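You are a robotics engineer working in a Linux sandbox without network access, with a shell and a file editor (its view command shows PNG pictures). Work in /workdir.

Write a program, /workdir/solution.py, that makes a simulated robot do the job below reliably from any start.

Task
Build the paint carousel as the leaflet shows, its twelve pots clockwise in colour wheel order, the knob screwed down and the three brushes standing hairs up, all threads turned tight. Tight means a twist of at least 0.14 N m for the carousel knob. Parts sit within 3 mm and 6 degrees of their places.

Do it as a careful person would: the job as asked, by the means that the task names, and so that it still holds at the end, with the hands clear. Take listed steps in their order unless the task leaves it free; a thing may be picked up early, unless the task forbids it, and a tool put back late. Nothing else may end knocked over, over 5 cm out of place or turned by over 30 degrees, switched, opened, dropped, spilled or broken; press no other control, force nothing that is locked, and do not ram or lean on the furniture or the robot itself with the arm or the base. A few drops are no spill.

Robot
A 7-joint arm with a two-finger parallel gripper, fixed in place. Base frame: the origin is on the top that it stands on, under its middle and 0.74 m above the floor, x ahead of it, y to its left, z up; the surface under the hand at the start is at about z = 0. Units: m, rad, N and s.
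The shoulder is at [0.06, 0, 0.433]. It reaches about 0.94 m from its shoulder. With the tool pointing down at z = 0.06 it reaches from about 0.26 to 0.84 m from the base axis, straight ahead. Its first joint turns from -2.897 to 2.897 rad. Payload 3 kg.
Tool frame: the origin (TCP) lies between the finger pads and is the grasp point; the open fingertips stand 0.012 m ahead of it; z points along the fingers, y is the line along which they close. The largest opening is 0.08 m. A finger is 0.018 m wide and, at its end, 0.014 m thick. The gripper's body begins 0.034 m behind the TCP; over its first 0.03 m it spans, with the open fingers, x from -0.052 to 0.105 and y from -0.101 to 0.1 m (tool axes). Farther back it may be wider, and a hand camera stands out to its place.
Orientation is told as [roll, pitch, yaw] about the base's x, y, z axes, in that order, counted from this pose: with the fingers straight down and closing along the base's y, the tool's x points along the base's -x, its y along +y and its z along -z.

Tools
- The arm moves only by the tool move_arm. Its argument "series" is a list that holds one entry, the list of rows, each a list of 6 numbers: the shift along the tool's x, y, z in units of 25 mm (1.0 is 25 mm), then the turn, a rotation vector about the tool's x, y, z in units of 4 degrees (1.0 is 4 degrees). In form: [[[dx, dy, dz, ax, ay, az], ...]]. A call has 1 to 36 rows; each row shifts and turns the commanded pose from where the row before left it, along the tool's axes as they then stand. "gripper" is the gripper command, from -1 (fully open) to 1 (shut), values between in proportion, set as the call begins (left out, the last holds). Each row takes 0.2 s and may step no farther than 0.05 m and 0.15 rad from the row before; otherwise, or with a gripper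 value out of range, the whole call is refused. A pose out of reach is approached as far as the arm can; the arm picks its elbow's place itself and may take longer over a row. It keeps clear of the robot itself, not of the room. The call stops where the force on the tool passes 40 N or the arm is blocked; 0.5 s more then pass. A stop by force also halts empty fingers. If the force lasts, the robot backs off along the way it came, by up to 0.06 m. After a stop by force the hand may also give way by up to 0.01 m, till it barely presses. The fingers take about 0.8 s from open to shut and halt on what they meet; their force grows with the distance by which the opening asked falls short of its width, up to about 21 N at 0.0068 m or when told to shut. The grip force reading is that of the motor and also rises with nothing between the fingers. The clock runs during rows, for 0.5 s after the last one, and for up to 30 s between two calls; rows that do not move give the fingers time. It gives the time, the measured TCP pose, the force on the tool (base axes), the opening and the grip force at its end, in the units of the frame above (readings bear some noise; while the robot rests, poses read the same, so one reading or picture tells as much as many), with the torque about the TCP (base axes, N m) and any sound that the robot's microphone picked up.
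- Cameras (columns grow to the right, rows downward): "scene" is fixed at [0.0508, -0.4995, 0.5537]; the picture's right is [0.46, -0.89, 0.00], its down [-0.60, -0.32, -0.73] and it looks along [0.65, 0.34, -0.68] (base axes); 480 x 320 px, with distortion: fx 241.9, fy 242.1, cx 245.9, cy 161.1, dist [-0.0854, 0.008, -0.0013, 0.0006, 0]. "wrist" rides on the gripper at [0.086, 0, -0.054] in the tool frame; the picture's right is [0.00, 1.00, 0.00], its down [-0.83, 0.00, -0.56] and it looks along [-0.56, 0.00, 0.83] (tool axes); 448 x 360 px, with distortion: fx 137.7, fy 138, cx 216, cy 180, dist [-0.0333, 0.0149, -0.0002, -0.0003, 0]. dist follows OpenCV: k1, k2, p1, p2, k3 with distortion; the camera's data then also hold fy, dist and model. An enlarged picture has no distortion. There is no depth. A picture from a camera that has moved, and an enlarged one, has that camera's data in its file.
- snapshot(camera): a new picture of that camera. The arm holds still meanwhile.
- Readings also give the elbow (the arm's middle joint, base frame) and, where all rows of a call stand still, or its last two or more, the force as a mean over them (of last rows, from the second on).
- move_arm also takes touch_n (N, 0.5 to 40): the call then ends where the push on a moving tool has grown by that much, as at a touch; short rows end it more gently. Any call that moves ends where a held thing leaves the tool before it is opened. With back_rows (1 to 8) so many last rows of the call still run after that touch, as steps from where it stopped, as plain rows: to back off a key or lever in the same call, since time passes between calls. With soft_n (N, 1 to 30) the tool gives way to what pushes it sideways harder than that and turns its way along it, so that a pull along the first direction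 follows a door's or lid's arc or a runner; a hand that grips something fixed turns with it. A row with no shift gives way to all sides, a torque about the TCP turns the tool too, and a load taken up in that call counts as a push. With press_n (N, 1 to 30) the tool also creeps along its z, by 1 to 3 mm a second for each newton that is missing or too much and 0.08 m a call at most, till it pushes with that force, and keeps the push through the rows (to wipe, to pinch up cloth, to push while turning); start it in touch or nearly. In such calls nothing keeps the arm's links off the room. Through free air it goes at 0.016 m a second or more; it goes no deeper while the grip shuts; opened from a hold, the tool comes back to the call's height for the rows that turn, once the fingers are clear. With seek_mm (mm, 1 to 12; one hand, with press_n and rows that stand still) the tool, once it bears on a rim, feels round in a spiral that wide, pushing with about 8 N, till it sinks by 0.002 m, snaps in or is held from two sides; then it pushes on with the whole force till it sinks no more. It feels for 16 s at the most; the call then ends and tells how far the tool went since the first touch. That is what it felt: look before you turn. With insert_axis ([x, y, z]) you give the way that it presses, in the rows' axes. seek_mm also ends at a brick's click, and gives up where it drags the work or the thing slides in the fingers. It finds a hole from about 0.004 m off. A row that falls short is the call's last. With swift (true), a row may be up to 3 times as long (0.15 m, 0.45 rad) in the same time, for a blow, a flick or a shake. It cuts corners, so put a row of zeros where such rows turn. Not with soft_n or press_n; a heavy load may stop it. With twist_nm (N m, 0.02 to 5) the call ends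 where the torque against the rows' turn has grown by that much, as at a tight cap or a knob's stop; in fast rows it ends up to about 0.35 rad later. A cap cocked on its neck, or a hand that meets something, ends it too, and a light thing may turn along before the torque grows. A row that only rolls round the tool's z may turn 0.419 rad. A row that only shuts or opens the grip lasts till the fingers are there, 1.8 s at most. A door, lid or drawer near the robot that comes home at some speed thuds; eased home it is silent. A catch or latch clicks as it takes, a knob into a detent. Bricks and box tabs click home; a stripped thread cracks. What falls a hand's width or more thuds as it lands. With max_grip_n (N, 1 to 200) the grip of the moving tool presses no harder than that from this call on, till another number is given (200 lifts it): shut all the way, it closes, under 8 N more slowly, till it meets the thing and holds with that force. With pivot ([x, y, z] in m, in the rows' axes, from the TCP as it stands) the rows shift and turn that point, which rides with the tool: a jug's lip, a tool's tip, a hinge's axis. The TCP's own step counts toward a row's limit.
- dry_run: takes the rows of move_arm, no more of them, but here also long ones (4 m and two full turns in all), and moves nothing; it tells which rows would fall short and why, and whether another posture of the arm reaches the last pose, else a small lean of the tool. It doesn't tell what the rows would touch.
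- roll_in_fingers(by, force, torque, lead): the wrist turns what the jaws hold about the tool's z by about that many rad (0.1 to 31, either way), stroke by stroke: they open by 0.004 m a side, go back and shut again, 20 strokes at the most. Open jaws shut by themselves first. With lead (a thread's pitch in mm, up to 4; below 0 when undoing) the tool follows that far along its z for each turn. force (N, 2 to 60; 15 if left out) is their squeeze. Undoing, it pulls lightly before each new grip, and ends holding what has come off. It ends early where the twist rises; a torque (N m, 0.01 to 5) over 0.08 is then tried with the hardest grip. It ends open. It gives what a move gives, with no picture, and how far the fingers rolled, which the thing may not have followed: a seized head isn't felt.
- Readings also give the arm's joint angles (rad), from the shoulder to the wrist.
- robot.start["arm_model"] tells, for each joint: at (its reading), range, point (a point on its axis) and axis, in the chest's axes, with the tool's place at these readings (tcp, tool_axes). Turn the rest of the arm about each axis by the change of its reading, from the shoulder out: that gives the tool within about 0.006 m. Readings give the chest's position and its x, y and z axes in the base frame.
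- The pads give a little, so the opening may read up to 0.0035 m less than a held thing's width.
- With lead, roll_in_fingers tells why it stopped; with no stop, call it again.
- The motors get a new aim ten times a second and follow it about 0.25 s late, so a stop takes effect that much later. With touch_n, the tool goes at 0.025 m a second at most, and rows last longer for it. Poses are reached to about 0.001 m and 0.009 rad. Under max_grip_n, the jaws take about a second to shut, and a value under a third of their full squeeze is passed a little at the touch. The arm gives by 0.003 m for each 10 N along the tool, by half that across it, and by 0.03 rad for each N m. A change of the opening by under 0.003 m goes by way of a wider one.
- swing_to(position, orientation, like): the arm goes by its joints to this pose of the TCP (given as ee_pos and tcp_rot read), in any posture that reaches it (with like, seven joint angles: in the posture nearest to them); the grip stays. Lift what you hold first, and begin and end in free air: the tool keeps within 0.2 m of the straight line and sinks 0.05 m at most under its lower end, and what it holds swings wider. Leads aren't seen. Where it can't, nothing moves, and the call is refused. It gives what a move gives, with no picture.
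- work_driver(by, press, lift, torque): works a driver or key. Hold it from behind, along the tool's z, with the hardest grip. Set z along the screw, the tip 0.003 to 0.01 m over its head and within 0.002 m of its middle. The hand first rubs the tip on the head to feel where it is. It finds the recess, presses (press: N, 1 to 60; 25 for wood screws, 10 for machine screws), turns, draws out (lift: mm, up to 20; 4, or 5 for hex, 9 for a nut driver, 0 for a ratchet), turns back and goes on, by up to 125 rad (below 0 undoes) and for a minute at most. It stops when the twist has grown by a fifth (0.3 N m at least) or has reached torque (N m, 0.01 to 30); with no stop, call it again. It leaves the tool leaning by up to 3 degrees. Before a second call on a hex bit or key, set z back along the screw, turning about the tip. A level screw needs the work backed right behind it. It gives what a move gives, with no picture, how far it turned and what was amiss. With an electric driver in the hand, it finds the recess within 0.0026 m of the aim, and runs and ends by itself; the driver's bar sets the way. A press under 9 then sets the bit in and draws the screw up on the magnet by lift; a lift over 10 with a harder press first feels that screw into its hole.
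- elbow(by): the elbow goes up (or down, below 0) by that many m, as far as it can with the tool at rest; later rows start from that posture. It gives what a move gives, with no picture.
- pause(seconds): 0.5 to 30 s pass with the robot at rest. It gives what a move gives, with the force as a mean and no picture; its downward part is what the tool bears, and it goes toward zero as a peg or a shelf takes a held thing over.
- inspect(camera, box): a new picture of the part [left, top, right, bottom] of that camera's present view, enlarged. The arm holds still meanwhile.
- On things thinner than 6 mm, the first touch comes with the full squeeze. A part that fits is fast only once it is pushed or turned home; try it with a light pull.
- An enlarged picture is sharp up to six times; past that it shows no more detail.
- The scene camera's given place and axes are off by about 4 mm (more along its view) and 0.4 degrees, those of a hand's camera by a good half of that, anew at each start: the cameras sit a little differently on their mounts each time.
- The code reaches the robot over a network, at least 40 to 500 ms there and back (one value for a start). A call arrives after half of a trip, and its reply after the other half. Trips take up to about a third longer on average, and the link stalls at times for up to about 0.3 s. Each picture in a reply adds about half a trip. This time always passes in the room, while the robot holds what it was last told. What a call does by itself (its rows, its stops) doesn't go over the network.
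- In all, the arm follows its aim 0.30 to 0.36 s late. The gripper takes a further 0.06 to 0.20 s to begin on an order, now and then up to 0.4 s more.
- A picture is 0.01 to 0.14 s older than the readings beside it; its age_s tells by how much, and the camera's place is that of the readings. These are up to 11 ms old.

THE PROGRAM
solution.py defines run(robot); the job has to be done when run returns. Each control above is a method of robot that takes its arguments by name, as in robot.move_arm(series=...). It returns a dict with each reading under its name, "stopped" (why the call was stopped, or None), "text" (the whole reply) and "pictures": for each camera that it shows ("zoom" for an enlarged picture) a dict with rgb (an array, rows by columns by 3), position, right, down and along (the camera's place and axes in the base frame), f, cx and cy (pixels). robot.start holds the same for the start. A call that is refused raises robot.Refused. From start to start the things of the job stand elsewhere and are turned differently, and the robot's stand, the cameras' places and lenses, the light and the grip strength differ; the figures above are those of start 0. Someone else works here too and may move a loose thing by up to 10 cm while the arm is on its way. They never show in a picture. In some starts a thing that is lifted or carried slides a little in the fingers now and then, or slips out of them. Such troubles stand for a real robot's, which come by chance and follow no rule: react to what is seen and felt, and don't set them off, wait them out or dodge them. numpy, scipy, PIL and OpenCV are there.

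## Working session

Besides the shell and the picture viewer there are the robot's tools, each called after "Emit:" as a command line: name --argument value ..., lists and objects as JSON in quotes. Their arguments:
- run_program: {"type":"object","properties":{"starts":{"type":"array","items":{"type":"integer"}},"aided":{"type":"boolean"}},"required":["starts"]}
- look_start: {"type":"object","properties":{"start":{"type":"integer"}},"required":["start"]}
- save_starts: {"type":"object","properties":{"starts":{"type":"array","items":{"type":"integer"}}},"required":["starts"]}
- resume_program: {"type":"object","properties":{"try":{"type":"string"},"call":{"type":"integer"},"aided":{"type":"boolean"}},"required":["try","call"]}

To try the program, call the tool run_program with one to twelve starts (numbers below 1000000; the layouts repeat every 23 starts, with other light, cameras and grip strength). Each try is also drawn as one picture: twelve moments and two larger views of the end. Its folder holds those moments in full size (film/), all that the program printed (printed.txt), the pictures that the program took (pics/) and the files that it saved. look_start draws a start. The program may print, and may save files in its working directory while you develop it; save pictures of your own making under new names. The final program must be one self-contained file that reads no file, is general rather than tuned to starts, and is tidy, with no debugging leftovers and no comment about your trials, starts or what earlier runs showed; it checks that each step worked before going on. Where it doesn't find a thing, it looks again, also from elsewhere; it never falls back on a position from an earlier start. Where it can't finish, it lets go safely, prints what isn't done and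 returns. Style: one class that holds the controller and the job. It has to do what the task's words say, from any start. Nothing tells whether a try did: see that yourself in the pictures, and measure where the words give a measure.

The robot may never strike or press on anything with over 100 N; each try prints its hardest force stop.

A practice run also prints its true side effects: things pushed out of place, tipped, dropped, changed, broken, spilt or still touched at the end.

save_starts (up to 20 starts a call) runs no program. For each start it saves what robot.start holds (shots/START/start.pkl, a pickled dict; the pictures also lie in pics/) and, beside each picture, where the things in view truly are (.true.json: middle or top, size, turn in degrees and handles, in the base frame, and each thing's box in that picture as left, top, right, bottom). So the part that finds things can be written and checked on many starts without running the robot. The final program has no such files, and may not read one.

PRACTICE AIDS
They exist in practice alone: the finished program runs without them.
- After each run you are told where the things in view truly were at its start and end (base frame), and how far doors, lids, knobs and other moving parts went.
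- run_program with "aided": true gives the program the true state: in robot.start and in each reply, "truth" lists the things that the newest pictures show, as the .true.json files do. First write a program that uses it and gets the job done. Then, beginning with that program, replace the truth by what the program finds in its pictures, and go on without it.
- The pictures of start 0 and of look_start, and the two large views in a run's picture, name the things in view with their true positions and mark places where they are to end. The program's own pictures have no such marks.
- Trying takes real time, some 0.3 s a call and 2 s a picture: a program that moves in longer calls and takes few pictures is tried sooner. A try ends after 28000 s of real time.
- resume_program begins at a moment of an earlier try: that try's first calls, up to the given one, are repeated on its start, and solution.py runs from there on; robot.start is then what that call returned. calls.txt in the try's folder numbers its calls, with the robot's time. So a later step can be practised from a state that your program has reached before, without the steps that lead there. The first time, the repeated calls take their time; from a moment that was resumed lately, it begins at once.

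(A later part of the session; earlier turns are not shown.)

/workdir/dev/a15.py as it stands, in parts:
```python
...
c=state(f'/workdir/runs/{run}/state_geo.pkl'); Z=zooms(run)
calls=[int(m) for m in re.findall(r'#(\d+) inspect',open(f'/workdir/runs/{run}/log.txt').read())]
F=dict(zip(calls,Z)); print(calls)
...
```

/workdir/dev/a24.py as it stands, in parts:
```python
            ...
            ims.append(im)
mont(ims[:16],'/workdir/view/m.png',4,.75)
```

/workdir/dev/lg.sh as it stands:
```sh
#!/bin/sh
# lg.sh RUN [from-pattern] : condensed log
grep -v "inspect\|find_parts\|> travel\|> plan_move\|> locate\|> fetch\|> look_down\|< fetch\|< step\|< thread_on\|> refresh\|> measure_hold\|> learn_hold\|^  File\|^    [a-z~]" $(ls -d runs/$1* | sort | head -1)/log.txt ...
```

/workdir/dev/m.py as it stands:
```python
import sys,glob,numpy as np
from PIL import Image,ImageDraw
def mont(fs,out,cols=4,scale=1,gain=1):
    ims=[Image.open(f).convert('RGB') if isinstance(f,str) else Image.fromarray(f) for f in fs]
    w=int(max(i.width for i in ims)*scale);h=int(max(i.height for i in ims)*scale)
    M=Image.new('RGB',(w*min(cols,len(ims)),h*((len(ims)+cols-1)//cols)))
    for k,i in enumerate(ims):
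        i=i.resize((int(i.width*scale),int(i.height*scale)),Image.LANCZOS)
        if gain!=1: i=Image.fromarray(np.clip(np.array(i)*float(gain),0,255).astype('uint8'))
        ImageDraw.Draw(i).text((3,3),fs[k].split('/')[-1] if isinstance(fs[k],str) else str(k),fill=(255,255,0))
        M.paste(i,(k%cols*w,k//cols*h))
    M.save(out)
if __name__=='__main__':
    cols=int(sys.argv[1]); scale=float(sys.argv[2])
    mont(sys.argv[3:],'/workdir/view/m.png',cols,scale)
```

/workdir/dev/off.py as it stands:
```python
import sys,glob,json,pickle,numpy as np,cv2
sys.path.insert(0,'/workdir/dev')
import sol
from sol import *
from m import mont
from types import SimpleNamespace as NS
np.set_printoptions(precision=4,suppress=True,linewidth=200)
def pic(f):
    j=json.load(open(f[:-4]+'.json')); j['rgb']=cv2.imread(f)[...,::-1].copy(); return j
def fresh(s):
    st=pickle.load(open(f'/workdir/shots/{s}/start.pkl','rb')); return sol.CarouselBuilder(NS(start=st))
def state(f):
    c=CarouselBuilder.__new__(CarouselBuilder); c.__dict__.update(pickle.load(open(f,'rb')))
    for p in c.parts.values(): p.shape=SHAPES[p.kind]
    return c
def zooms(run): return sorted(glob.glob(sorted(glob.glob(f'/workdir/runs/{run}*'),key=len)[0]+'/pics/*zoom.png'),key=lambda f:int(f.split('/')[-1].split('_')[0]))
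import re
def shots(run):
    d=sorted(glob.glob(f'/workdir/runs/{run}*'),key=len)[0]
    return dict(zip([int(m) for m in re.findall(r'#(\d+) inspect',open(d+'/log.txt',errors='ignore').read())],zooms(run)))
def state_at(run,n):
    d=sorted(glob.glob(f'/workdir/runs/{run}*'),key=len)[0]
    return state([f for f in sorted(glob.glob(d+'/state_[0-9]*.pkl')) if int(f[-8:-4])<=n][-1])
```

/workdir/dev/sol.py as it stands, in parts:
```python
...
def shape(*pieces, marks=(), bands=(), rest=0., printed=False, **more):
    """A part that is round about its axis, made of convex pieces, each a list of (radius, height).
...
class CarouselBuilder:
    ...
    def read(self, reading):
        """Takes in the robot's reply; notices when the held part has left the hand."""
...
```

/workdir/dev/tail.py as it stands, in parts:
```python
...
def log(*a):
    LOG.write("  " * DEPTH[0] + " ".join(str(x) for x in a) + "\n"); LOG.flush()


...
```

Emit:
run_program --starts '[115,116,118,119,121,122,126,127,129,131,132,134]' --aided true

```text
start 115: the program ran to its end; ended at 1710 s after 972 calls; force stops 0; side effects: none; picture: runs/036_start115/film.png
truly, at the start (base frame, m): carousel foot middle [0.583, 0.042, 0.074], turned 143.0 degrees; bronze washer middle [0.498, 0.292, 0.014], turned -122.0 degrees; pot turntable middle [0.681, 0.431, 0.024], turned 63.0 degrees; red paint pot middle [0.452, -0.007, 0.023], turned -112.0 degrees; coral paint pot middle [0.126, -0.32, 0.023], turned 92.0 degrees; orange paint pot middle [0.337, 0.085, 0.023], turned -108.0 degrees; amber paint pot middle [0.257, -0.402, 0.023], turned 137.0 degrees; yellow paint pot middle [0.301, -0.244, 0.023], turned 110.0 degrees; lime paint pot middle [0.301, 0.022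, 0.023], turned -151.0 degrees; green paint pot middle [0.48, -0.108, 0.023], turned 104.0 degrees; teal paint pot middle [0.351, -0.118, 0.023], turned -89.0 degrees; blue paint pot middle [0.341, -0.038, 0.023], turned 6.0 degrees; indigo paint pot middle [0.369, -0.199, 0.023], turned -98.0 degrees; violet paint pot middle [0.252, -0.101, 0.023], turned 42.0 degrees; magenta paint pot middle [0.452, -0.386, 0.023], turned -83.0 degrees; spacer sleeve middle [0.445, 0.145, 0.01], turned 120.0 degrees
truly, at the end (base frame, m): pot turntable middle [0.583, 0.043, 0.051], turned 139.0 degrees; red paint pot middle [0.66, -0.023, 0.054], turned -134.0 degrees; coral paint pot middle [0.616, -0.053, 0.054], turned 168.0 degrees; orange paint pot middle [0.565, -0.055, 0.054], turned -102.0 degrees; amber paint pot middle [0.518, -0.032, 0.054], turned 175.0 degrees; yellow paint pot middle [0.489, 0.011, 0.054], turned 129.0 degrees; lime paint pot middle [0.486, 0.061, 0.054], turned -161.0 degrees; green paint pot middle [0.509, 0.109, 0.054], turned 129.0 degrees; teal paint pot middle [0.552, 0.137, 0.054], turned -64.0 degrees; blue paint pot middle [0.603, 0.142, 0.054], turned 28.0 degrees; indigo paint pot middle [0.65, 0.118, 0.054], turned -84.0 degrees; violet paint pot middle [0.679, 0.075, 0.054], turned 72.0 degrees; magenta paint pot middle [0.682, 0.023, 0.054], turned -96.0 degrees; brush block middle [0.583, 0.042, 0.115], turned -177.0 degrees; stencil brush middle [0.592, 0.058, 0.176], turned 151.0 degrees; stencil brush middle [0.593, 0.03, 0.176], turned 32.0 degrees
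Setback: the brush 1 is held up on its way down
Setback: the brush 1 does not go in
Setback: the brush 1 does not go in
Setback: the brush 3 is not where it was
Setback: the brush 3 is held up on its way down
The carousel is built; the knob took 0.23 N m.

start 116: the program ran to its end; ended at 1709 s after 986 calls; force stops 0; side effects: none; picture: runs/036_start116/film.png
truly, at the start (base frame, m): carousel foot middle [0.34, 0.492, 0.074], turned -4.0 degrees; bronze washer middle [0.21, 0.558, 0.014], turned -92.0 degrees; pot turntable middle [0.257, 0.755, 0.024], turned 103.0 degrees; red paint pot middle [0.516, -0.036, 0.023], turned 104.0 degrees; coral paint pot middle [0.582, 0.071, 0.023], turned 12.0 degrees; orange paint pot middle [0.314, 0.347, 0.023], turned -114.0 degrees; amber paint pot middle [0.353, 0.237, 0.023], turned 22.0 degrees; yellow paint pot middle [0.204, 0.152, 0.023], turned 98.0 degrees; lime paint pot middle [0.372, 0.157, 0.023], turned 153.0 degrees; green paint pot middle [0.259, 0.27, 0.023], turned 176.0 degrees; teal paint pot middle [0.335, -0.017, 0.023], turned -42.0 degrees; blue paint pot middle [0.383, -0.096, 0.023], turned 179.0 degrees; indigo paint pot middle [0.428, 0.237, 0.023], turned -67.0 degrees; violet paint pot middle [0.398, -0.004, 0.023], turned -158.0 degrees; magenta paint pot middle [0.251, -0.023, 0.023], turned -18.0 degrees; spacer sleeve middle [0.175, 0.483, 0.01], turned 82.0 degrees
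truly, at the end (base frame, m): pot turntable middle [0.341, 0.492, 0.051], turned -29.0 degrees; red paint pot middle [0.442, 0.493, 0.054], turned 158.0 degrees; coral paint pot middle [0.428, 0.442, 0.054], turned -34.0 degrees; orange paint pot middle [0.392, 0.406, 0.054], turned -150.0 degrees; amber paint pot middle [0.342, 0.392, 0.054], turned 3.0 degrees; yellow paint pot middle [0.291, 0.405, 0.054], turned -99.0 degrees; lime paint pot middle [0.255, 0.441, 0.054], turned -176.0 degrees; green paint pot middle [0.241, 0.491, 0.054], turned 169.0 degrees; teal paint pot middle [0.254, 0.541, 0.054], turned 29.0 degrees; blue paint pot middle [0.291, 0.578, 0.054], turned -112.0 degrees; indigo paint pot middle [0.34, 0.591, 0.054], turned -36.0 degrees; violet paint pot middle [0.391, 0.579, 0.054], turned -114.0 degrees; magenta paint pot middle [0.427, 0.541, 0.054], turned -5.0 degrees; brush block middle [0.34, 0.491, 0.115], turned 48.0 degrees; stencil brush middle [0.347, 0.472, 0.176], turned -127.0 degrees; stencil brush middle [0.354, 0.506, 0.176], turned 162.0 degrees
Setback: the brush 1 is held up on its way down
Setback: the brush 2 does not go in
Setback: the brush 3 does not go in
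The carousel is built; the knob took 0.22 N m.

start 118: the program ran to its end; ended at 494 s after 315 calls; force stops 0; side effects: none; picture: runs/036_start118/film.png
truly, at the start (base frame, m): carousel foot middle [0.381, 0.389, 0.074], turned -161.0 degrees; bronze washer middle [0.147, 0.455, 0.014], turned -70.0 degrees; pot turntable middle [0.276, 0.714, 0.024], turned -118.0 degrees; red paint pot middle [0.604, 0.117, 0.023], turned -26.0 degrees; coral paint pot middle [0.344, -0.139, 0.023], turned 176.0 degrees; orange paint pot middle [0.414, 0.256, 0.023], turned 31.0 degrees; amber paint pot middle [0.215, 0.277, 0.023], turned 19.0 degrees; yellow paint pot middle [0.203, 0.341, 0.023], turned -58.0 degrees; lime paint pot middle [0.24, 0.43, 0.023], turned -153.0 degrees; green paint pot middle [0.178, 0.125, 0.023], turned -108.0 degrees; teal paint pot middle [0.589, -0.075, 0.023], turned -36.0 degrees; blue paint pot middle [0.431, 0.184, 0.023], turned -96.0 degrees; indigo paint pot middle [0.381, 0.064, 0.023], turned -96.0 degrees; violet paint pot middle [0.282, -0.044, 0.023], turned 85.0 degrees; magenta paint pot middle [0.276, 0.243, 0.023], turned 103.0 degrees; spacer sleeve middle [0.373, 0.123, 0.01], turned 120.0 degrees
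truly, at the end (base frame, m): carousel foot middle [0.381, 0.389, 0.074], turned -161.0 degrees; pot turntable middle [0.382, 0.389, 0.051], turned -126.0 degrees; red paint pot middle [0.533, 0.138, 0.023], turned -21.0 degrees; coral paint pot middle [0.344, -0.139, 0.023], turned 176.0 degrees; orange paint pot middle [0.001, 0.482, 0.023], turned 92.0 degrees; amber paint pot middle [0.215, 0.277, 0.023], turned 19.0 degrees; yellow paint pot middle [0.203, 0.341, 0.023], turned -58.0 degrees; lime paint pot middle [0.039, 0.62, 0.023], turned -120.0 degrees; green paint pot middle [0.178, 0.125, 0.023], turned -108.0 degrees; teal paint pot middle [0.589, -0.075, 0.023], turned -36.0 degrees; blue paint pot middle [0.431, 0.184, 0.023], turned -96.0 degrees; indigo paint pot middle [0.381, 0.064, 0.023], turned -96.0 degrees; violet paint pot middle [0.282, -0.044, 0.023], turned 85.0 degrees; magenta paint pot middle [0.276, 0.243, 0.023], turned 103.0 degrees; spacer sleeve middle [0.373, 0.123, 0.01], turned 120.0 degrees; brush block middle [0.097, 0.334, 0.02], turned -11.0 degrees
Setback: the lime slipped out of the fingers
Setback: the jaws missed the red
Setback: the hand cannot get at the red
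Setback: the hand cannot get at the red
Setback: the hand cannot get at the red
Setback: the hand cannot get at the red
Setback: the hand cannot get at the red
Setback: the hand cannot get at the red
Setback: the hand cannot get at the red
Setback: the hand cannot get at the red
Setback: the hand cannot get at the red
Setback: the hand cannot get at the red
Not done: red, coral, orange, amber, yellow, lime, green, teal, blue, indigo, violet, magenta, sleeve, block, knob, brush 1, brush 2, brush 3.

start 119: the program ran to its end; ended at 1581 s after 842 calls; force stops 0; side effects: none; picture: runs/036_start119/film.png
truly, at the start (base frame, m): carousel foot middle [0.476, -0.341, 0.074], turned 93.0 degrees; bronze washer middle [0.511, -0.174, 0.014], turned 178.0 degrees; pot turntable middle [0.772, -0.189, 0.024], turned 32.0 degrees; red paint pot middle [0.301, -0.454, 0.023], turned -18.0 degrees; coral paint pot middle [0.025, -0.266, 0.023], turned 47.0 degrees; orange paint pot middle [0.121, -0.332, 0.023], turned 114.0 degrees; amber paint pot middle [0.333, -0.316, 0.023], turned 8.0 degrees; yellow paint pot middle [0.101, -0.576, 0.023], turned 67.0 degrees; lime paint pot middle [0.287, -0.138, 0.023], turned -114.0 degrees; green paint pot middle [0.002, -0.629, 0.023], turned 92.0 degrees; teal paint pot middle [0.017, -0.35, 0.023], turned 6.0 degrees; blue paint pot middle [0.264, -0.314, 0.023], turned -129.0 degrees; indigo paint pot middle [0.085, -0.203, 0.023], turned -21.0 degrees; violet paint pot middle [0.327, -0.388, 0.023], turned 163.0 degrees; magenta paint pot middle [0.001, -0.541, 0.023], turned 10.0 degrees; spacer sleeve middle [0.388, -0.161, 0.01], turned 164.0 degrees
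truly, at the end (base frame, m): pot turntable middle [0.477, -0.341, 0.051], turned -89.0 degrees; red paint pot middle [0.478, -0.441, 0.054], turned -5.0 degrees; coral paint pot middle [0.428, -0.428, 0.054], turned 128.0 degrees; orange paint pot middle [0.39, -0.392, 0.054], turned 165.0 degrees; amber paint pot middle [0.375, -0.341, 0.054], turned 48.0 degrees; yellow paint pot middle [0.389, -0.291, 0.054], turned 115.0 degrees; lime paint pot middle [0.426, -0.254, 0.054], turned -133.0 degrees; green paint pot middle [0.476, -0.24, 0.054], turned -147.0 degrees; teal paint pot middle [0.526, -0.253, 0.054], turned 64.0 degrees; blue paint pot middle [0.563, -0.289, 0.054], turned -122.0 degrees; indigo paint pot middle [0.576, -0.34, 0.054], turned -22.0 degrees; violet paint pot middle [0.564, -0.391, 0.054], turned 156.0 degrees; magenta paint pot middle [0.528, -0.426, 0.054], turned 144.0 degrees; brush block middle [0.476, -0.34, 0.115], turned -20.0 degrees; stencil brush middle [0.187, -0.438, 0.08], turned -174.0 degrees; stencil brush middle [0.139, -0.443, 0.08], turned -174.0 degrees
Setback: the amber slipped out of the fingers
Setback: the block slipped out of the fingers
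Setback: the block's holes do not show
Setback: the block's holes do not show
Setback: the block's holes do not show
Setback: the block's holes do not show
Setback: the block's holes do not show
Setback: the block's holes do not show
Setback: the block's holes do not show
Setback: the block's holes do not show
Setback: the block's holes do not show
Setback: the block's holes do not show
Setback: the block's holes do not show
Setback: the block's holes do not show
Not done: brush 1, brush 2, brush 3.

start 121: the program ran to its end; ended at 388 s after 260 calls; force stops 0; side effects: none; picture: runs/036_start121/film.png
truly, at the start (base frame, m): carousel foot middle [0.521, 0.113, 0.074], turned -137.0 degrees; bronze washer middle [0.477, 0.247, 0.014], turned -113.0 degrees; pot turntable middle [0.758, 0.388, 0.024], turned 49.0 degrees; red paint pot middle [0.139, -0.187, 0.023], turned 69.0 degrees; coral paint pot middle [0.278, -0.117, 0.023], turned 23.0 degrees; orange paint pot middle [0.516, 0.359, 0.023], turned -39.0 degrees; amber paint pot middle [0.54, -0.244, 0.023], turned 53.0 degrees; yellow paint pot middle [0.39, -0.047, 0.023], turned 118.0 degrees; lime paint pot middle [0.28, 0.102, 0.023], turned -7.0 degrees; green paint pot middle [0.491, -0.206, 0.023], turned -75.0 degrees; teal paint pot middle [0.32, -0.328, 0.023], turned 170.0 degrees; blue paint pot middle [0.28, -0.022, 0.023], turned -82.0 degrees; indigo paint pot middle [0.461, -0.058, 0.023], turned 66.0 degrees; violet paint pot middle [0.375, 0.071, 0.023], turned -11.0 degrees; magenta paint pot middle [0.164, -0.042, 0.023], turned 69.0 degrees; spacer sleeve middle [0.675, 0.211, 0.01], turned -176.0 degrees
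truly, at the end (base frame, m): carousel foot middle [0.521, 0.113, 0.074], turned -137.0 degrees; bronze washer middle [0.521, 0.113, 0.025], turned 165.0 degrees; pot turntable middle [0.758, 0.388, 0.024], turned 49.0 degrees; red paint pot middle [0.139, -0.187, 0.023], turned 69.0 degrees; coral paint pot middle [0.278, -0.117, 0.023], turned 23.0 degrees; orange paint pot middle [0.516, 0.359, 0.023], turned -39.0 degrees; amber paint pot middle [0.54, -0.244, 0.023], turned 53.0 degrees; yellow paint pot middle [0.39, -0.047, 0.023], turned 118.0 degrees; lime paint pot middle [0.28, 0.102, 0.023], turned -7.0 degrees; green paint pot middle [0.491, -0.206, 0.023], turned -75.0 degrees; blue paint pot middle [0.28, -0.022, 0.023], turned -82.0 degrees; indigo paint pot middle [0.461, -0.058, 0.023], turned 66.0 degrees; violet paint pot middle [0.364, 0.376, 0.023], turned 28.0 degrees; magenta paint pot middle [0.164, -0.042, 0.023], turned 69.0 degrees; spacer sleeve middle [0.675, 0.211, 0.01], turned -176.0 degrees; brush block middle [0.266, 0.252, 0.02], turned 70.0 degrees
Setback: the knob does not keep still
Setback: the knob is not where it was
Setback: the hand cannot get at the knob
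Setback: the hand cannot get at the knob
Setback: the hand cannot get at the knob
Setback: the hand cannot get at the knob
Setback: the hand cannot get at the knob
Setback: the hand cannot get at the knob
Setback: the hand cannot get at the knob
Setback: the hand cannot get at the knob
Setback: the hand cannot get at the knob
Setback: the hand cannot get at the knob
Not done: turntable, red, coral, orange, amber, yellow, lime, green, teal, blue, indigo, violet, magenta, sleeve, block, knob, brush 1, brush 2, brush 3.

start 122: the program ran to its end; ended at 1890 s after 948 calls; force stops 0; side effects: none; picture: runs/036_start122/film.png
truly, at the start (base frame, m): carousel foot middle [0.543, 0.122, 0.074], turned -135.0 degrees; bronze washer middle [0.462, 0.354, 0.014], turned -150.0 degrees; pot turntable middle [0.753, 0.455, 0.024], turned 5.0 degrees; red paint pot middle [0.218, 0.026, 0.023], turned 144.0 degrees; coral paint pot middle [0.459, -0.172, 0.023], turned 126.0 degrees; orange paint pot middle [0.353, 0.208, 0.023], turned 149.0 degrees; amber paint pot middle [0.248, -0.261, 0.023], turned 41.0 degrees; yellow paint pot middle [0.454, 0.034, 0.023], turned 16.0 degrees; lime paint pot middle [0.29, 0.033, 0.023], turned 64.0 degrees; green paint pot middle [0.391, -0.015, 0.023], turned 50.0 degrees; teal paint pot middle [0.265, -0.042, 0.023], turned -147.0 degrees; blue paint pot middle [0.438, 0.188, 0.023], turned 108.0 degrees; indigo paint pot middle [0.219, -0.145, 0.023], turned 143.0 degrees; violet paint pot middle [0.595, 0.016, 0.023], turned -123.0 degrees; magenta paint pot middle [0.41, -0.327, 0.023], turned -103.0 degrees; spacer sleeve middle [0.565, 0.306, 0.01], turned -12.0 degrees
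truly, at the end (base frame, m): pot turntable middle [0.543, 0.121, 0.051], turned -47.0 degrees; red paint pot middle [0.612, 0.049, 0.054], turned -150.0 degrees; coral paint pot middle [0.566, 0.023, 0.054], turned -117.0 degrees; orange paint pot middle [0.514, 0.024, 0.054], turned 100.0 degrees; amber paint pot middle [0.47, 0.052, 0.054], turned 54.0 degrees; yellow paint pot middle [0.446, 0.097, 0.054], turned -13.0 degrees; lime paint pot middle [0.446, 0.15, 0.054], turned 75.0 degrees; green paint pot middle [0.474, 0.193, 0.054], turned -151.0 degrees; teal paint pot middle [0.52, 0.217, 0.054], turned -157.0 degrees; blue paint pot middle [0.571, 0.216, 0.054], turned 99.0 degrees; indigo paint pot middle [0.616, 0.189, 0.054], turned -158.0 degrees; violet paint pot middle [0.64, 0.143, 0.054], turned -111.0 degrees; magenta paint pot middle [0.638, 0.091, 0.054], turned -126.0 degrees; brush block middle [0.543, 0.121, 0.115], turned -62.0 degrees; stencil brush middle [0.555, 0.138, 0.176], turned -60.0 degrees; stencil brush middle [0.524, 0.122, 0.176], turned -101.0 degrees
Setback: the coral slipped out of the fingers
Setback: the lime slipped out of the fingers
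Setback: the brush 2 does not go in
The carousel is built; the knob took 0.23 N m.

start 126: the program ran to its end; ended at 449 s after 243 calls; force stops 0; side effects: none; picture: runs/036_start126/film.png
truly, at the start (base frame, m): carousel foot middle [0.306, 0.413, 0.074], turned -87.0 degrees; bronze washer middle [0.195, 0.544, 0.014], turned -100.0 degrees; pot turntable middle [0.229, 0.774, 0.024], turned -150.0 degrees; red paint pot middle [0.648, 0.187, 0.023], turned 105.0 degrees; coral paint pot middle [0.578, 0.122, 0.023], turned -81.0 degrees; orange paint pot middle [0.248, 0.282, 0.023], turned -43.0 degrees; amber paint pot middle [0.422, 0.287, 0.023], turned 172.0 degrees; yellow paint pot middle [0.297, 0.01, 0.023], turned 123.0 degrees; lime paint pot middle [0.314, 0.2, 0.023], turned 43.0 degrees; green paint pot middle [0.173, 0.027, 0.023], turned -87.0 degrees; teal paint pot middle [0.35, 0.081, 0.023], turned -63.0 degrees; blue paint pot middle [0.077, 0.339, 0.023], turned 86.0 degrees; indigo paint pot middle [0.398, -0.043, 0.023], turned -16.0 degrees; violet paint pot middle [0.481, -0.075, 0.023], turned 61.0 degrees; magenta paint pot middle [0.238, -0.084, 0.023], turned -115.0 degrees; spacer sleeve middle [0.181, 0.441, 0.01], turned -116.0 degrees
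truly, at the end (base frame, m): carousel foot middle [0.306, 0.413, 0.074], turned -87.0 degrees; pot turntable middle [0.305, 0.413, 0.051], turned 72.0 degrees; red paint pot middle [0.648, 0.187, 0.023], turned 105.0 degrees; coral paint pot middle [0.578, 0.122, 0.023], turned -81.0 degrees; orange paint pot middle [0.001, 0.428, 0.023], turned -1.0 degrees; amber paint pot middle [0.422, 0.287, 0.023], turned 172.0 degrees; yellow paint pot middle [0.297, 0.01, 0.023], turned 123.0 degrees; lime paint pot middle [0.314, 0.2, 0.023], turned 43.0 degrees; green paint pot middle [0.173, 0.027, 0.023], turned -87.0 degrees; teal paint pot middle [0.35, 0.081, 0.023], turned -63.0 degrees; blue paint pot middle [0.077, 0.339, 0.023], turned 86.0 degrees; indigo paint pot middle [0.398, -0.043, 0.023], turned -16.0 degrees; violet paint pot middle [0.481, -0.075, 0.023], turned 61.0 degrees; magenta paint pot middle [0.238, -0.084, 0.023], turned -115.0 degrees; spacer sleeve middle [-0.021, 0.648, 0.01], turned -94.0 degrees; brush block middle [0.088, 0.538, 0.02], turned 89.0 degrees
Setback: the hand cannot get at the red
Setback: the hand cannot get at the red
Setback: the hand cannot get at the red
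Setback: the hand cannot get at the red
Setback: the hand cannot get at the red
Setback: the hand cannot get at the red
Setback: the hand cannot get at the red
Setback: the hand cannot get at the red
Setback: the hand cannot get at the red
Setback: the hand cannot get at the red
Setback: the hand cannot get at the red
Setback: the hand cannot get at the red
Not done: red, coral, orange, amber, yellow, lime, green, teal, blue, indigo, violet, magenta, sleeve, block, knob, brush 1, brush 2, brush 3.

start 127: the program ran to its end; ended at 1680 s after 938 calls; force stops 0; side effects: none; picture: runs/036_start127/film.png
truly, at the start (base frame, m): carousel foot middle [0.512, 0.004, 0.074], turned 22.0 degrees; bronze washer middle [0.457, 0.195, 0.014], turned -115.0 degrees; pot turntable middle [0.626, 0.352, 0.024], turned -103.0 degrees; red paint pot middle [0.495, -0.385, 0.023], turned 119.0 degrees; coral paint pot middle [0.153, -0.366, 0.023], turned -116.0 degrees; amber paint pot middle [0.322, -0.072, 0.023], turned 96.0 degrees; yellow paint pot middle [0.268, -0.243, 0.023], turned -170.0 degrees; lime paint pot middle [0.435, -0.176, 0.023], turned -91.0 degrees; green paint pot middle [0.145, -0.252, 0.023], turned -57.0 degrees; teal paint pot middle [0.343, -0.507, 0.023], turned 111.0 degrees; indigo paint pot middle [0.308, -0.158, 0.023], turned -25.0 degrees; violet paint pot middle [0.005, -0.178, 0.023], turned -145.0 degrees; magenta paint pot middle [0.395, -0.382, 0.023], turned -56.0 degrees; spacer sleeve middle [0.364, -0.125, 0.01], turned 129.0 degrees; brush block middle [0.256, -0.103, 0.02], turned -133.0 degrees; stencil brush middle [0.37, -0.292, 0.08], turned -151.0 degrees
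truly, at the end (base frame, m): pot turntable middle [0.513, 0.004, 0.051], turned -62.0 degrees; red paint pot middle [0.597, -0.049, 0.054], turned 170.0 degrees; coral paint pot middle [0.559, -0.084, 0.054], turned 136.0 degrees; orange paint pot middle [0.511, -0.096, 0.054], turned 16.0 degrees; amber paint pot middle [0.461, -0.082, 0.054], turned 97.0 degrees; yellow paint pot middle [0.425, -0.044, 0.054], turned -166.0 degrees; lime paint pot middle [0.414, 0.007, 0.054], turned -65.0 degrees; green paint pot middle [0.427, 0.057, 0.054], turned 124.0 degrees; teal paint pot middle [0.466, 0.092, 0.054], turned -175.0 degrees; blue paint pot middle [0.516, 0.103, 0.054], turned -114.0 degrees; indigo paint pot middle [0.566, 0.089, 0.054], turned 18.0 degrees; violet paint pot middle [0.601, 0.05, 0.054], turned -82.0 degrees; magenta paint pot middle [0.613, 0.002, 0.054], turned 17.0 degrees; brush block middle [0.513, 0.003, 0.115], turned -107.0 degrees; stencil brush middle [0.529, 0.009, 0.176], turned 103.0 degrees; stencil brush middle [0.508, -0.016, 0.176], turned 78.0 degrees
Setback: the brush 1 is held up on its way down
Setback: the jaws missed the brush 1
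Setback: the brush 2 does not go in
The carousel is built; the knob took 0.27 N m.

start 129: the program ran to its end; ended at 1565 s after 883 calls; force stops 0; side effects: none; picture: runs/036_start129/film.png
truly, at the start (base frame, m): carousel foot middle [0.543, 0.051, 0.074], turned -135.0 degrees; bronze washer middle [0.487, 0.239, 0.014], turned -125.0 degrees; pot turntable middle [0.782, 0.327, 0.024], turned -136.0 degrees; red paint pot middle [0.542, -0.332, 0.023], turned -27.0 degrees; coral paint pot middle [0.235, -0.371, 0.023], turned -90.0 degrees; orange paint pot middle [0.39, 0.248, 0.023], turned -112.0 degrees; amber paint pot middle [0.306, 0.148, 0.023], turned 114.0 degrees; yellow paint pot middle [0.245, -0.173, 0.023], turned 151.0 degrees; lime paint pot middle [0.315, -0.116, 0.023], turned -135.0 degrees; green paint pot middle [0.131, -0.311, 0.023], turned -14.0 degrees; teal paint pot middle [0.345, -0.191, 0.023], turned -73.0 degrees; blue paint pot middle [0.422, -0.014, 0.023], turned 94.0 degrees; indigo paint pot middle [0.418, -0.165, 0.023], turned -3.0 degrees; violet paint pot middle [0.209, -0.293, 0.023], turned 95.0 degrees; magenta paint pot middle [0.454, -0.093, 0.023], turned 100.0 degrees; spacer sleeve middle [0.653, 0.089, 0.01], turned -57.0 degrees
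truly, at the end (base frame, m): pot turntable middle [0.543, 0.05, 0.051], turned -166.0 degrees; red paint pot middle [0.613, -0.022, 0.054], turned -1.0 degrees; coral paint pot middle [0.567, -0.047, 0.054], turned 154.0 degrees; orange paint pot middle [0.517, -0.046, 0.054], turned 99.0 degrees; amber paint pot middle [0.472, -0.019, 0.054], turned 59.0 degrees; yellow paint pot middle [0.445, 0.025, 0.054], turned -79.0 degrees; lime paint pot middle [0.448, 0.078, 0.054], turned -87.0 degrees; green paint pot middle [0.473, 0.122, 0.054], turned 76.0 degrees; teal paint pot middle [0.52, 0.146, 0.054], turned -13.0 degrees; blue paint pot middle [0.57, 0.146, 0.054], turned 106.0 degrees; indigo paint pot middle [0.614, 0.119, 0.054], turned 34.0 degrees; violet paint pot middle [0.641, 0.074, 0.054], turned 141.0 degrees; magenta paint pot middle [0.64, 0.022, 0.054], turned -14.0 degrees; brush block middle [0.543, 0.051, 0.115], turned -126.0 degrees; stencil brush middle [0.561, 0.049, 0.176], turned 159.0 degrees; stencil brush middle [0.531, 0.036, 0.176], turned -142.0 degrees
Setback: the brush 1 is held up on its way down
Setback: the brush 3 is held up on its way down
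The carousel is built; the knob took 0.20 N m.

start 131: the program ran to its end; ended at 2177 s after 1204 calls; force stops 0; side effects: none; picture: runs/036_start131/film.png
truly, at the start (base frame, m): carousel foot middle [0.328, 0.474, 0.074], turned 7.0 degrees; bronze washer middle [0.196, 0.499, 0.014], turned -97.0 degrees; pot turntable middle [0.259, 0.781, 0.024], turned 14.0 degrees; red paint pot middle [0.551, 0.131, 0.023], turned 151.0 degrees; coral paint pot middle [0.479, -0.037, 0.023], turned -179.0 degrees; orange paint pot middle [0.294, 0.283, 0.023], turned 159.0 degrees; amber paint pot middle [0.422, -0.058, 0.023], turned 61.0 degrees; yellow paint pot middle [0.489, 0.049, 0.023], turned -47.0 degrees; lime paint pot middle [0.201, 0.392, 0.023], turned 114.0 degrees; green paint pot middle [0.475, 0.19, 0.023], turned -179.0 degrees; teal paint pot middle [0.222, 0.018, 0.023], turned -124.0 degrees; blue paint pot middle [0.312, 0.202, 0.023], turned -44.0 degrees; indigo paint pot middle [0.267, 0.09, 0.023], turned -112.0 degrees; violet paint pot middle [0.185, 0.291, 0.023], turned -36.0 degrees; magenta paint pot middle [0.209, 0.222, 0.023], turned -19.0 degrees; spacer sleeve middle [0.072, 0.41, 0.01], turned 82.0 degrees
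truly, at the end (base frame, m): pot turntable middle [0.328, 0.474, 0.051], turned -134.0 degrees; red paint pot middle [0.425, 0.502, 0.054], turned 161.0 degrees; coral paint pot middle [0.424, 0.45, 0.054], turned -23.0 degrees; orange paint pot middle [0.4, 0.404, 0.054], turned 134.0 degrees; amber paint pot middle [0.355, 0.379, 0.054], turned -162.0 degrees; yellow paint pot middle [0.304, 0.378, 0.054], turned -22.0 degrees; lime paint pot middle [0.259, 0.403, 0.054], turned 66.0 degrees; green paint pot middle [0.231, 0.448, 0.054], turned 119.0 degrees; teal paint pot middle [0.231, 0.499, 0.054], turned -5.0 degrees; blue paint pot middle [0.256, 0.545, 0.054], turned 12.0 degrees; indigo paint pot middle [0.301, 0.571, 0.054], turned 120.0 degrees; violet paint pot middle [0.352, 0.572, 0.054], turned -91.0 degrees; magenta paint pot middle [0.399, 0.547, 0.054], turned -112.0 degrees; brush block middle [0.328, 0.474, 0.115], turned -78.0 degrees; stencil brush middle [0.342, 0.488, 0.176], turned 93.0 degrees; stencil brush middle [0.332, 0.455, 0.176], turned 99.0 degrees
Setback: the amber slipped out of the fingers
Setback: the indigo slipped out of the fingers
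Setback: the brush 1 is held up on its way down
Setback: the brush 2 is held up on its way down
Setback: the brush 3 is not where it was
Setback: the brush 3 does not go in
Not done: amber, teal, magenta.

start 132: the program ran to its end; ended at 1901 s after 1098 calls; force stops 0; side effects: none; picture: runs/036_start132/film.png
truly, at the start (base frame, m): carousel foot middle [0.281, 0.405, 0.074], turned 174.0 degrees; bronze washer middle [0.295, 0.546, 0.014], turned -103.0 degrees; pot turntable middle [0.275, 0.794, 0.024], turned 101.0 degrees; red paint pot middle [0.333, -0.08, 0.023], turned 54.0 degrees; coral paint pot middle [0.32, 0.096, 0.023], turned 91.0 degrees; orange paint pot middle [0.052, 0.478, 0.023], turned -122.0 degrees; amber paint pot middle [0.545, 0.193, 0.023], turned -56.0 degrees; yellow paint pot middle [0.45, -0.006, 0.023], turned 138.0 degrees; lime paint pot middle [0.281, 0.026, 0.023], turned -96.0 degrees; green paint pot middle [0.411, 0.556, 0.023], turned -9.0 degrees; teal paint pot middle [0.453, 0.335, 0.023], turned -81.0 degrees; blue paint pot middle [0.123, 0.402, 0.023], turned 166.0 degrees; indigo paint pot middle [0.361, 0.169, 0.023], turned -64.0 degrees; violet paint pot middle [0.341, -0.003, 0.023], turned 89.0 degrees; magenta paint pot middle [0.25, 0.107, 0.023], turned 37.0 degrees; spacer sleeve middle [0.36, 0.236, 0.01], turned -115.0 degrees
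truly, at the end (base frame, m): pot turntable middle [0.281, 0.405, 0.051], turned -60.0 degrees; red paint pot middle [0.382, 0.404, 0.054], turned 118.0 degrees; coral paint pot middle [0.367, 0.355, 0.054], turned -160.0 degrees; orange paint pot middle [0.33, 0.318, 0.054], turned 173.0 degrees; amber paint pot middle [0.281, 0.303, 0.054], turned -39.0 degrees; yellow paint pot middle [0.232, 0.317, 0.054], turned -150.0 degrees; lime paint pot middle [0.193, 0.354, 0.054], turned 87.0 degrees; green paint pot middle [0.18, 0.405, 0.054], turned 3.0 degrees; teal paint pot middle [0.195, 0.455, 0.054], turned -1.0 degrees; blue paint pot middle [0.231, 0.492, 0.054], turned 81.0 degrees; indigo paint pot middle [0.282, 0.505, 0.054], turned -44.0 degrees; violet paint pot middle [0.332, 0.491, 0.054], turned 80.0 degrees; magenta paint pot middle [0.368, 0.454, 0.054], turned 34.0 degrees; brush block middle [0.281, 0.405, 0.115], turned -64.0 degrees; stencil brush middle [0.293, 0.42, 0.176], turned -54.0 degrees; stencil brush middle [0.289, 0.387, 0.176], turned 86.0 degrees
Setback: the blue does not sit properly in the hand
Setback: the brush 1 is held up on its way down
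Setback: the brush 1 does not go in
Setback: the brush 3 is not where it was
Setback: the brush 3 does not go in
Not done: orange, green, violet.

start 134: the program ran to its end; ended at 1988 s after 1057 calls; force stops 0; side effects: none; picture: runs/036_start134/film.png
truly, at the start (base frame, m): carousel foot middle [0.299, 0.347, 0.074], turned 96.0 degrees; bronze washer middle [0.12, 0.246, 0.014], turned -9.0 degrees; red paint pot middle [0.661, 0.541, 0.023], turned -24.0 degrees; coral paint pot middle [0.714, 0.201, 0.023], turned 89.0 degrees; orange paint pot middle [0.287, 0.215, 0.023], turned 133.0 degrees; amber paint pot middle [0.427, 0.333, 0.023], turned -41.0 degrees; yellow paint pot middle [0.772, 0.158, 0.023], turned 9.0 degrees; lime paint pot middle [0.451, 0.204, 0.023], turned -106.0 degrees; green paint pot middle [0.174, 0.381, 0.023], turned 87.0 degrees; teal paint pot middle [0.595, 0.185, 0.023], turned 10.0 degrees; blue paint pot middle [0.539, 0.263, 0.023], turned -158.0 degrees; indigo paint pot middle [0.418, 0.442, 0.023], turned -111.0 degrees; violet paint pot middle [0.755, 0.496, 0.023], turned -9.0 degrees; magenta paint pot middle [0.746, 0.298, 0.023], turned -75.0 degrees; spacer sleeve middle [0.394, 0.103, 0.01], turned -79.0 degrees; brush block middle [0.356, 0.169, 0.02], turned 4.0 degrees
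truly, at the end (base frame, m): pot turntable middle [0.298, 0.348, 0.051], turned -138.0 degrees; red paint pot middle [0.276, 0.444, 0.054], turned -5.0 degrees; coral paint pot middle [0.328, 0.443, 0.054], turned 142.0 degrees; orange paint pot middle [0.371, 0.416, 0.054], turned 123.0 degrees; amber paint pot middle [0.395, 0.37, 0.054], turned -52.0 degrees; yellow paint pot middle [0.393, 0.318, 0.054], turned 27.0 degrees; lime paint pot middle [0.365, 0.275, 0.054], turned -100.0 degrees; green paint pot middle [0.319, 0.251, 0.054], turned 66.0 degrees; teal paint pot middle [0.267, 0.253, 0.054], turned -2.0 degrees; blue paint pot middle [0.225, 0.281, 0.054], turned -135.0 degrees; indigo paint pot middle [0.199, 0.326, 0.054], turned 54.0 degrees; violet paint pot middle [0.202, 0.379, 0.054], turned -161.0 degrees; magenta paint pot middle [0.23, 0.422, 0.054], turned -175.0 degrees; brush block middle [0.299, 0.347, 0.115], turned 85.0 degrees; stencil brush middle [0.3, 0.366, 0.176], turned 58.0 degrees; stencil brush middle [0.316, 0.333, 0.176], turned -31.0 degrees
Setback: the brush 1 is held up on its way down
Not done: lime, blue.
```

```bash
cd /workdir; sh dev/lg.sh 036_start129 "> step brush 1" 200 | head -90
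```

```text
> step brush 1 loose
> mount brush 1
> place_for brush 1
> read_block
#610 t=1124 rows=6 {} [0.5956, 0.0851, 0.2197] F [0.6, 0.1, 0.0] w 0.0396 0.1  
fit read_block [0.5436 0.0495 0.0399] support 0.64
< read_block  [[0.5631 0.0503],[0.5332 0.066 ],[0.5345 0.0323]] 
> hardest_hole brush 1
< hardest_hole [0.5332 0.066 ]  
< place_for [[0.5332 0.066 ],0.1000,0.1350]  
> take brush 1 [14] fn
< plan_move plan([ 0.3791 -0.3005  0.126  -1.9945  0.    ] cost 0.08 z 0.005 tilt 0.00 n1/1)  
#612 t=1127 rows=3 {gripper:0.3400} [0.5956, 0.0849, 0.2199] F [-0.13, -0.09, -0.03] w 0.0266 0.0  
#613 t=1133 rows=25 {} [0.3803, -0.3009, 0.2141] F [0.2, 0.6, 0.9] w 0.0266 0.1  
> swing [ 0.3791 -0.3005  0.2145 -1.9945  0.    ] [-0.7555  0.1125  0.      2.6058  0.0002  0.4232  1.2389]
#614 swing_to t=1135 rows=  [0.3794, -0.3005, 0.2148] F [0.2, 0.2, 0.1] w 0.0266 0.2  
#615 pause t=1136 rows= {seconds:0.5000} [0.3794, -0.3004, 0.2146] F [0.0, 0.03, -0.01] w 0.0266 0.0  
< swing True  
#616 t=1137 rows=2 {} [0.3792, -0.3004, 0.202] F [0.0, 0.1, 0.1] w 0.0266 0.0  
> follow_moves
< follow_moves False  
> measure_part brush 1
fit fit_part [ 0.0006  0.      0.      0.     -0.      0.    ] support 0.85
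< locate brush 1@[ 0.3785 -0.3005] z0.0050 t0.00 f-2.69 s0.85  TRUE [] 
#619 t=1141 rows=9 {touch_n:4.0000} [0.3777, -0.3006, 0.126] F [-0.2, 1.3, -0.7] w 0.0266 0.0  
#620 t=1143 rows=3 {gripper:1.0000} [0.3777, -0.3006, 0.126] F [-0.4, 0.06, 0.24] w 0.0104 27.8  
#621 t=1145 rows=8 {} [0.3783, -0.2999, 0.1668] F [-0.9, -0.1, 0.4] w 0.0104 28.1  
#622 t=1146 rows=3 {} [0.3799, -0.3008, 0.1957] F [0.2, 0.5, -0.5] w 0.0104 28.0  
fit search_hold [ 0.0103 -0.      0.1343  0.1258] support 0.51
fit search_hold [ 0.0063 -0.      0.1234  0.0483] support 0.65
fit search_hold [-0.0008 -0.      0.1255  0.0187] support 0.75
fit search_hold [ 0.0018 -0.      0.133   0.0416] support 0.61
fit search_hold [ 0.01   -0.0001  0.1347  0.1114] support 0.58
fit search_hold [ 0.0108 -0.      0.1385  0.1266] support 0.60
fit search_hold [ 0.0113 -0.      0.1378  0.138 ] support 0.56
fit search_hold [ 0.0114 -0.      0.1375  0.1484] support 0.56
fit search_hold [ 0.0111 -0.      0.138   0.1284] support 0.59
fit search_hold [ 0.0114 -0.      0.1375  0.16  ] support 0.57
< learn_hold  hold([ 0.0108 -0.      0.1385] 0.127) TRUE [] cpu 1.5
< take True  cpu 1.8
> bring fn
#624 t=1150 rows=7 {} [0.3785, -0.3021, 0.3391] F [0.2, 0.1, 0.0] w 0.0103 27.9  
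#625 t=1155 rows=19 {} [0.5298, 0.0751, 0.3402] F [0.9, 0.2, -0.5] w 0.0103 28.2  
#626 t=1156 rows=2 {} [0.5278, 0.0741, 0.3275] F [-0.3, 0.1, -0.1] w 0.0103 28.0  
fit measure_hold [ 0.0108 -0.0001  0.1385  0.1266] support 0.62
fit search_hold [ 0.0107 -0.0001  0.1386  0.1142] support 0.65
fit search_hold [ 0.0078 -0.0001  0.1421  0.1001] support 0.69
fit search_hold [ 0.0122 -0.0001  0.1367  0.124 ] support 0.76
fit search_hold [ 0.0101 -0.0001  0.1393  0.1124] support 0.71
fit search_hold [ 0.0109 -0.0001  0.1383  0.1214] support 0.65
< measure_hold True hold([ 0.0122 -0.0001  0.1367] 0.124) TRUE [] 
#628 t=1158 rows=2 {} [0.5301, 0.0724, 0.3259] F [-0.3, 0.2, 0.2] w 0.0104 27.7  
fit measure_hold [ 0.0122 -0.0002  0.1367  0.124 ] support 0.69
fit search_hold [ 0.0104 -0.0001  0.139   0.1083] support 0.87
fit search_hold [ 0.0103 -0.0001  0.1391  0.108 ] support 0.81
fit search_hold [ 0.0108 -0.0001  0.1383  0.1268] support 0.75
fit search_hold [ 0.0091 -0.0001  0.1405  0.1025] support 0.84
fit search_hold [ 0.0104 -0.0001  0.139   0.1083] support 0.87
< measure_hold True hold([ 0.0104 -0.0001  0.139 ] 0.108) TRUE [] 
#630 t=1160 rows=2 {} [0.5281, 0.0747, 0.3268] F [-0.7, -0.8, -0.2] w 0.0103 28.0  
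fit measure_hold [ 0.0104 -0.0001  0.139   0.1083] support 0.86
< measure_hold False hold([ 0.0104 -0.0001  0.139 ] 0.108) TRUE [] 
#632 t=1161 rows=3 {touch_n:4.0000} [0.5283, 0.0747, 0.318] F [0.2, -0.4, -0.9] w 0.0103 27.9  
#633 t=1163 rows=6 {touch_n:4.0000} [0.5389, 0.0563, 0.3171] F [-0.8, -0.2, 0.7] w 0.0103 27.9  
< bring plan([ 0.5378  0.0567  0.239  -1.1005  0.1083] cost 0.02 z 0.100 tilt 0.00 n3/1)  
> insert plan([ 0.5378  0.0567  0.239  -1.1005  0.1083] cost 0.02 z 0.100 tilt 0.00 n3/1) 0.1350 0.0055
#634 t=1166 rows=8 {touch_n:4.0000} [0.5377, 0.0562, 0.2869] F [-0.9, -0.6, 0.9] w 0.0103 28.1  
#635 t=1167 rows=3 {touch_n:4.0000} [0.5382, 0.0582, 0.2791] F [-0.6, 0.6, -0.8] w 0.0103 27.7  
fit measure_hold [ 0.0104 -0.      0.139   0.1083] support 0.64
fit search_hold [ 0.0107 -0.0002  0.1389  0.0678] support 0.65
fit search_hold [ 0.007  -0.      0.1429  0.0506] support 0.67
fit search_hold [ 0.0106 -0.0001  0.1391  0.0605] support 0.65
fit search_hold [ 0.005  -0.0001  0.145   0.0416] support 0.73
fit search_hold [ 0.0141 -0.0002  0.1352  0.0842] support 0.68
< measure_hold True hold([ 0.0107 -0.0002  0.1389] 0.068) TRUE [] 
#637 t=1169 rows=3 {touch_n:4.0000} [0.5371, 0.0566, 0.2857] F [0.4, 0.6, -0.1] w 0.0103 28.2  
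#638 t=1170 rows=3 {touch_n:4.0000} [0.5383, 0.0552, 0.2784] F [0.8, 0.1, -0.2] w 0.0103 28.1  
fit measure_hold [ 0.0107 -0.0002  0.1389  0.0678] support 0.64
fit search_hold [ 0.0101 -0.      0.1392  0.1268] support 0.83
fit search_hold [ 0.0087 -0.      0.1409  0.1181] support 0.73
fit search_hold [ 0.0064 -0.0001  0.1437  0.1069] support 0.76
fit search_hold [ 0.0101 -0.      0.1392  0.1256] support 0.77
fit search_hold [ 0.0067 -0.0001  0.1433  0.1099] support 0.82
< measure_hold True hold([ 0.0101 -0.      0.1392] 0.127) TRUE [] 
#640 t=1172 rows=3 {touch_n:4.0000} [0.5361, 0.0575, 0.2865] F [-1.0, 0.1, 0.9] w 0.0103 28.3  
#641 t=1174 rows=3 {touch_n:4.0000} [0.5368, 0.0572, 0.2791] F [0.4, -0.1, -0.8] w 0.0103 27.5  
fit measure_hold [ 0.0101 -0.      0.1392  0.1268] support 0.81
< measure_hold False hold([ 0.0101 -0.      0.1392] 0.127) TRUE [] 
#643 t=1176 rows=7 {touch_n:4.0000} [0.5361, 0.0564, 0.2685] F [0.2, 0.0, 0.2] w 0.0103 27.7  
> lower 0.1000 True
```

```bash
cd /workdir/dev; cat > a26.py <<'E'
from off import *
ims=[]
for run in ('036_start129','036_start115','036_start116','036_start131'):
    L=open(f'/workdir/runs/{run}/log.txt',errors='ignore').read(); F=shots(run)
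    seg=L[L.index('> learn_hold False'):]
    calls=[int(k) for k in re.findall(r'#(\d+) inspect',seg)]
    for n in calls[:1]+calls[3:4]:
        ims.append(np.uint8(np.clip(pic(F[n])['rgb']*1.3,0,255)))
        f=glob.glob(f'/workdir/runs/{run}/f{n:04d}_*.jpg')[-1]; ims.append(cv2.resize(cv2.imread(f)[...,::-1],ims[-1].shape[1::-1],interpolation=cv2.INTER_AREA))
mont([i[:,130:-130] for i in ims],'/workdir/view/m.png',8,1.1)
E
python a26.py
```

```text
(no output)
```

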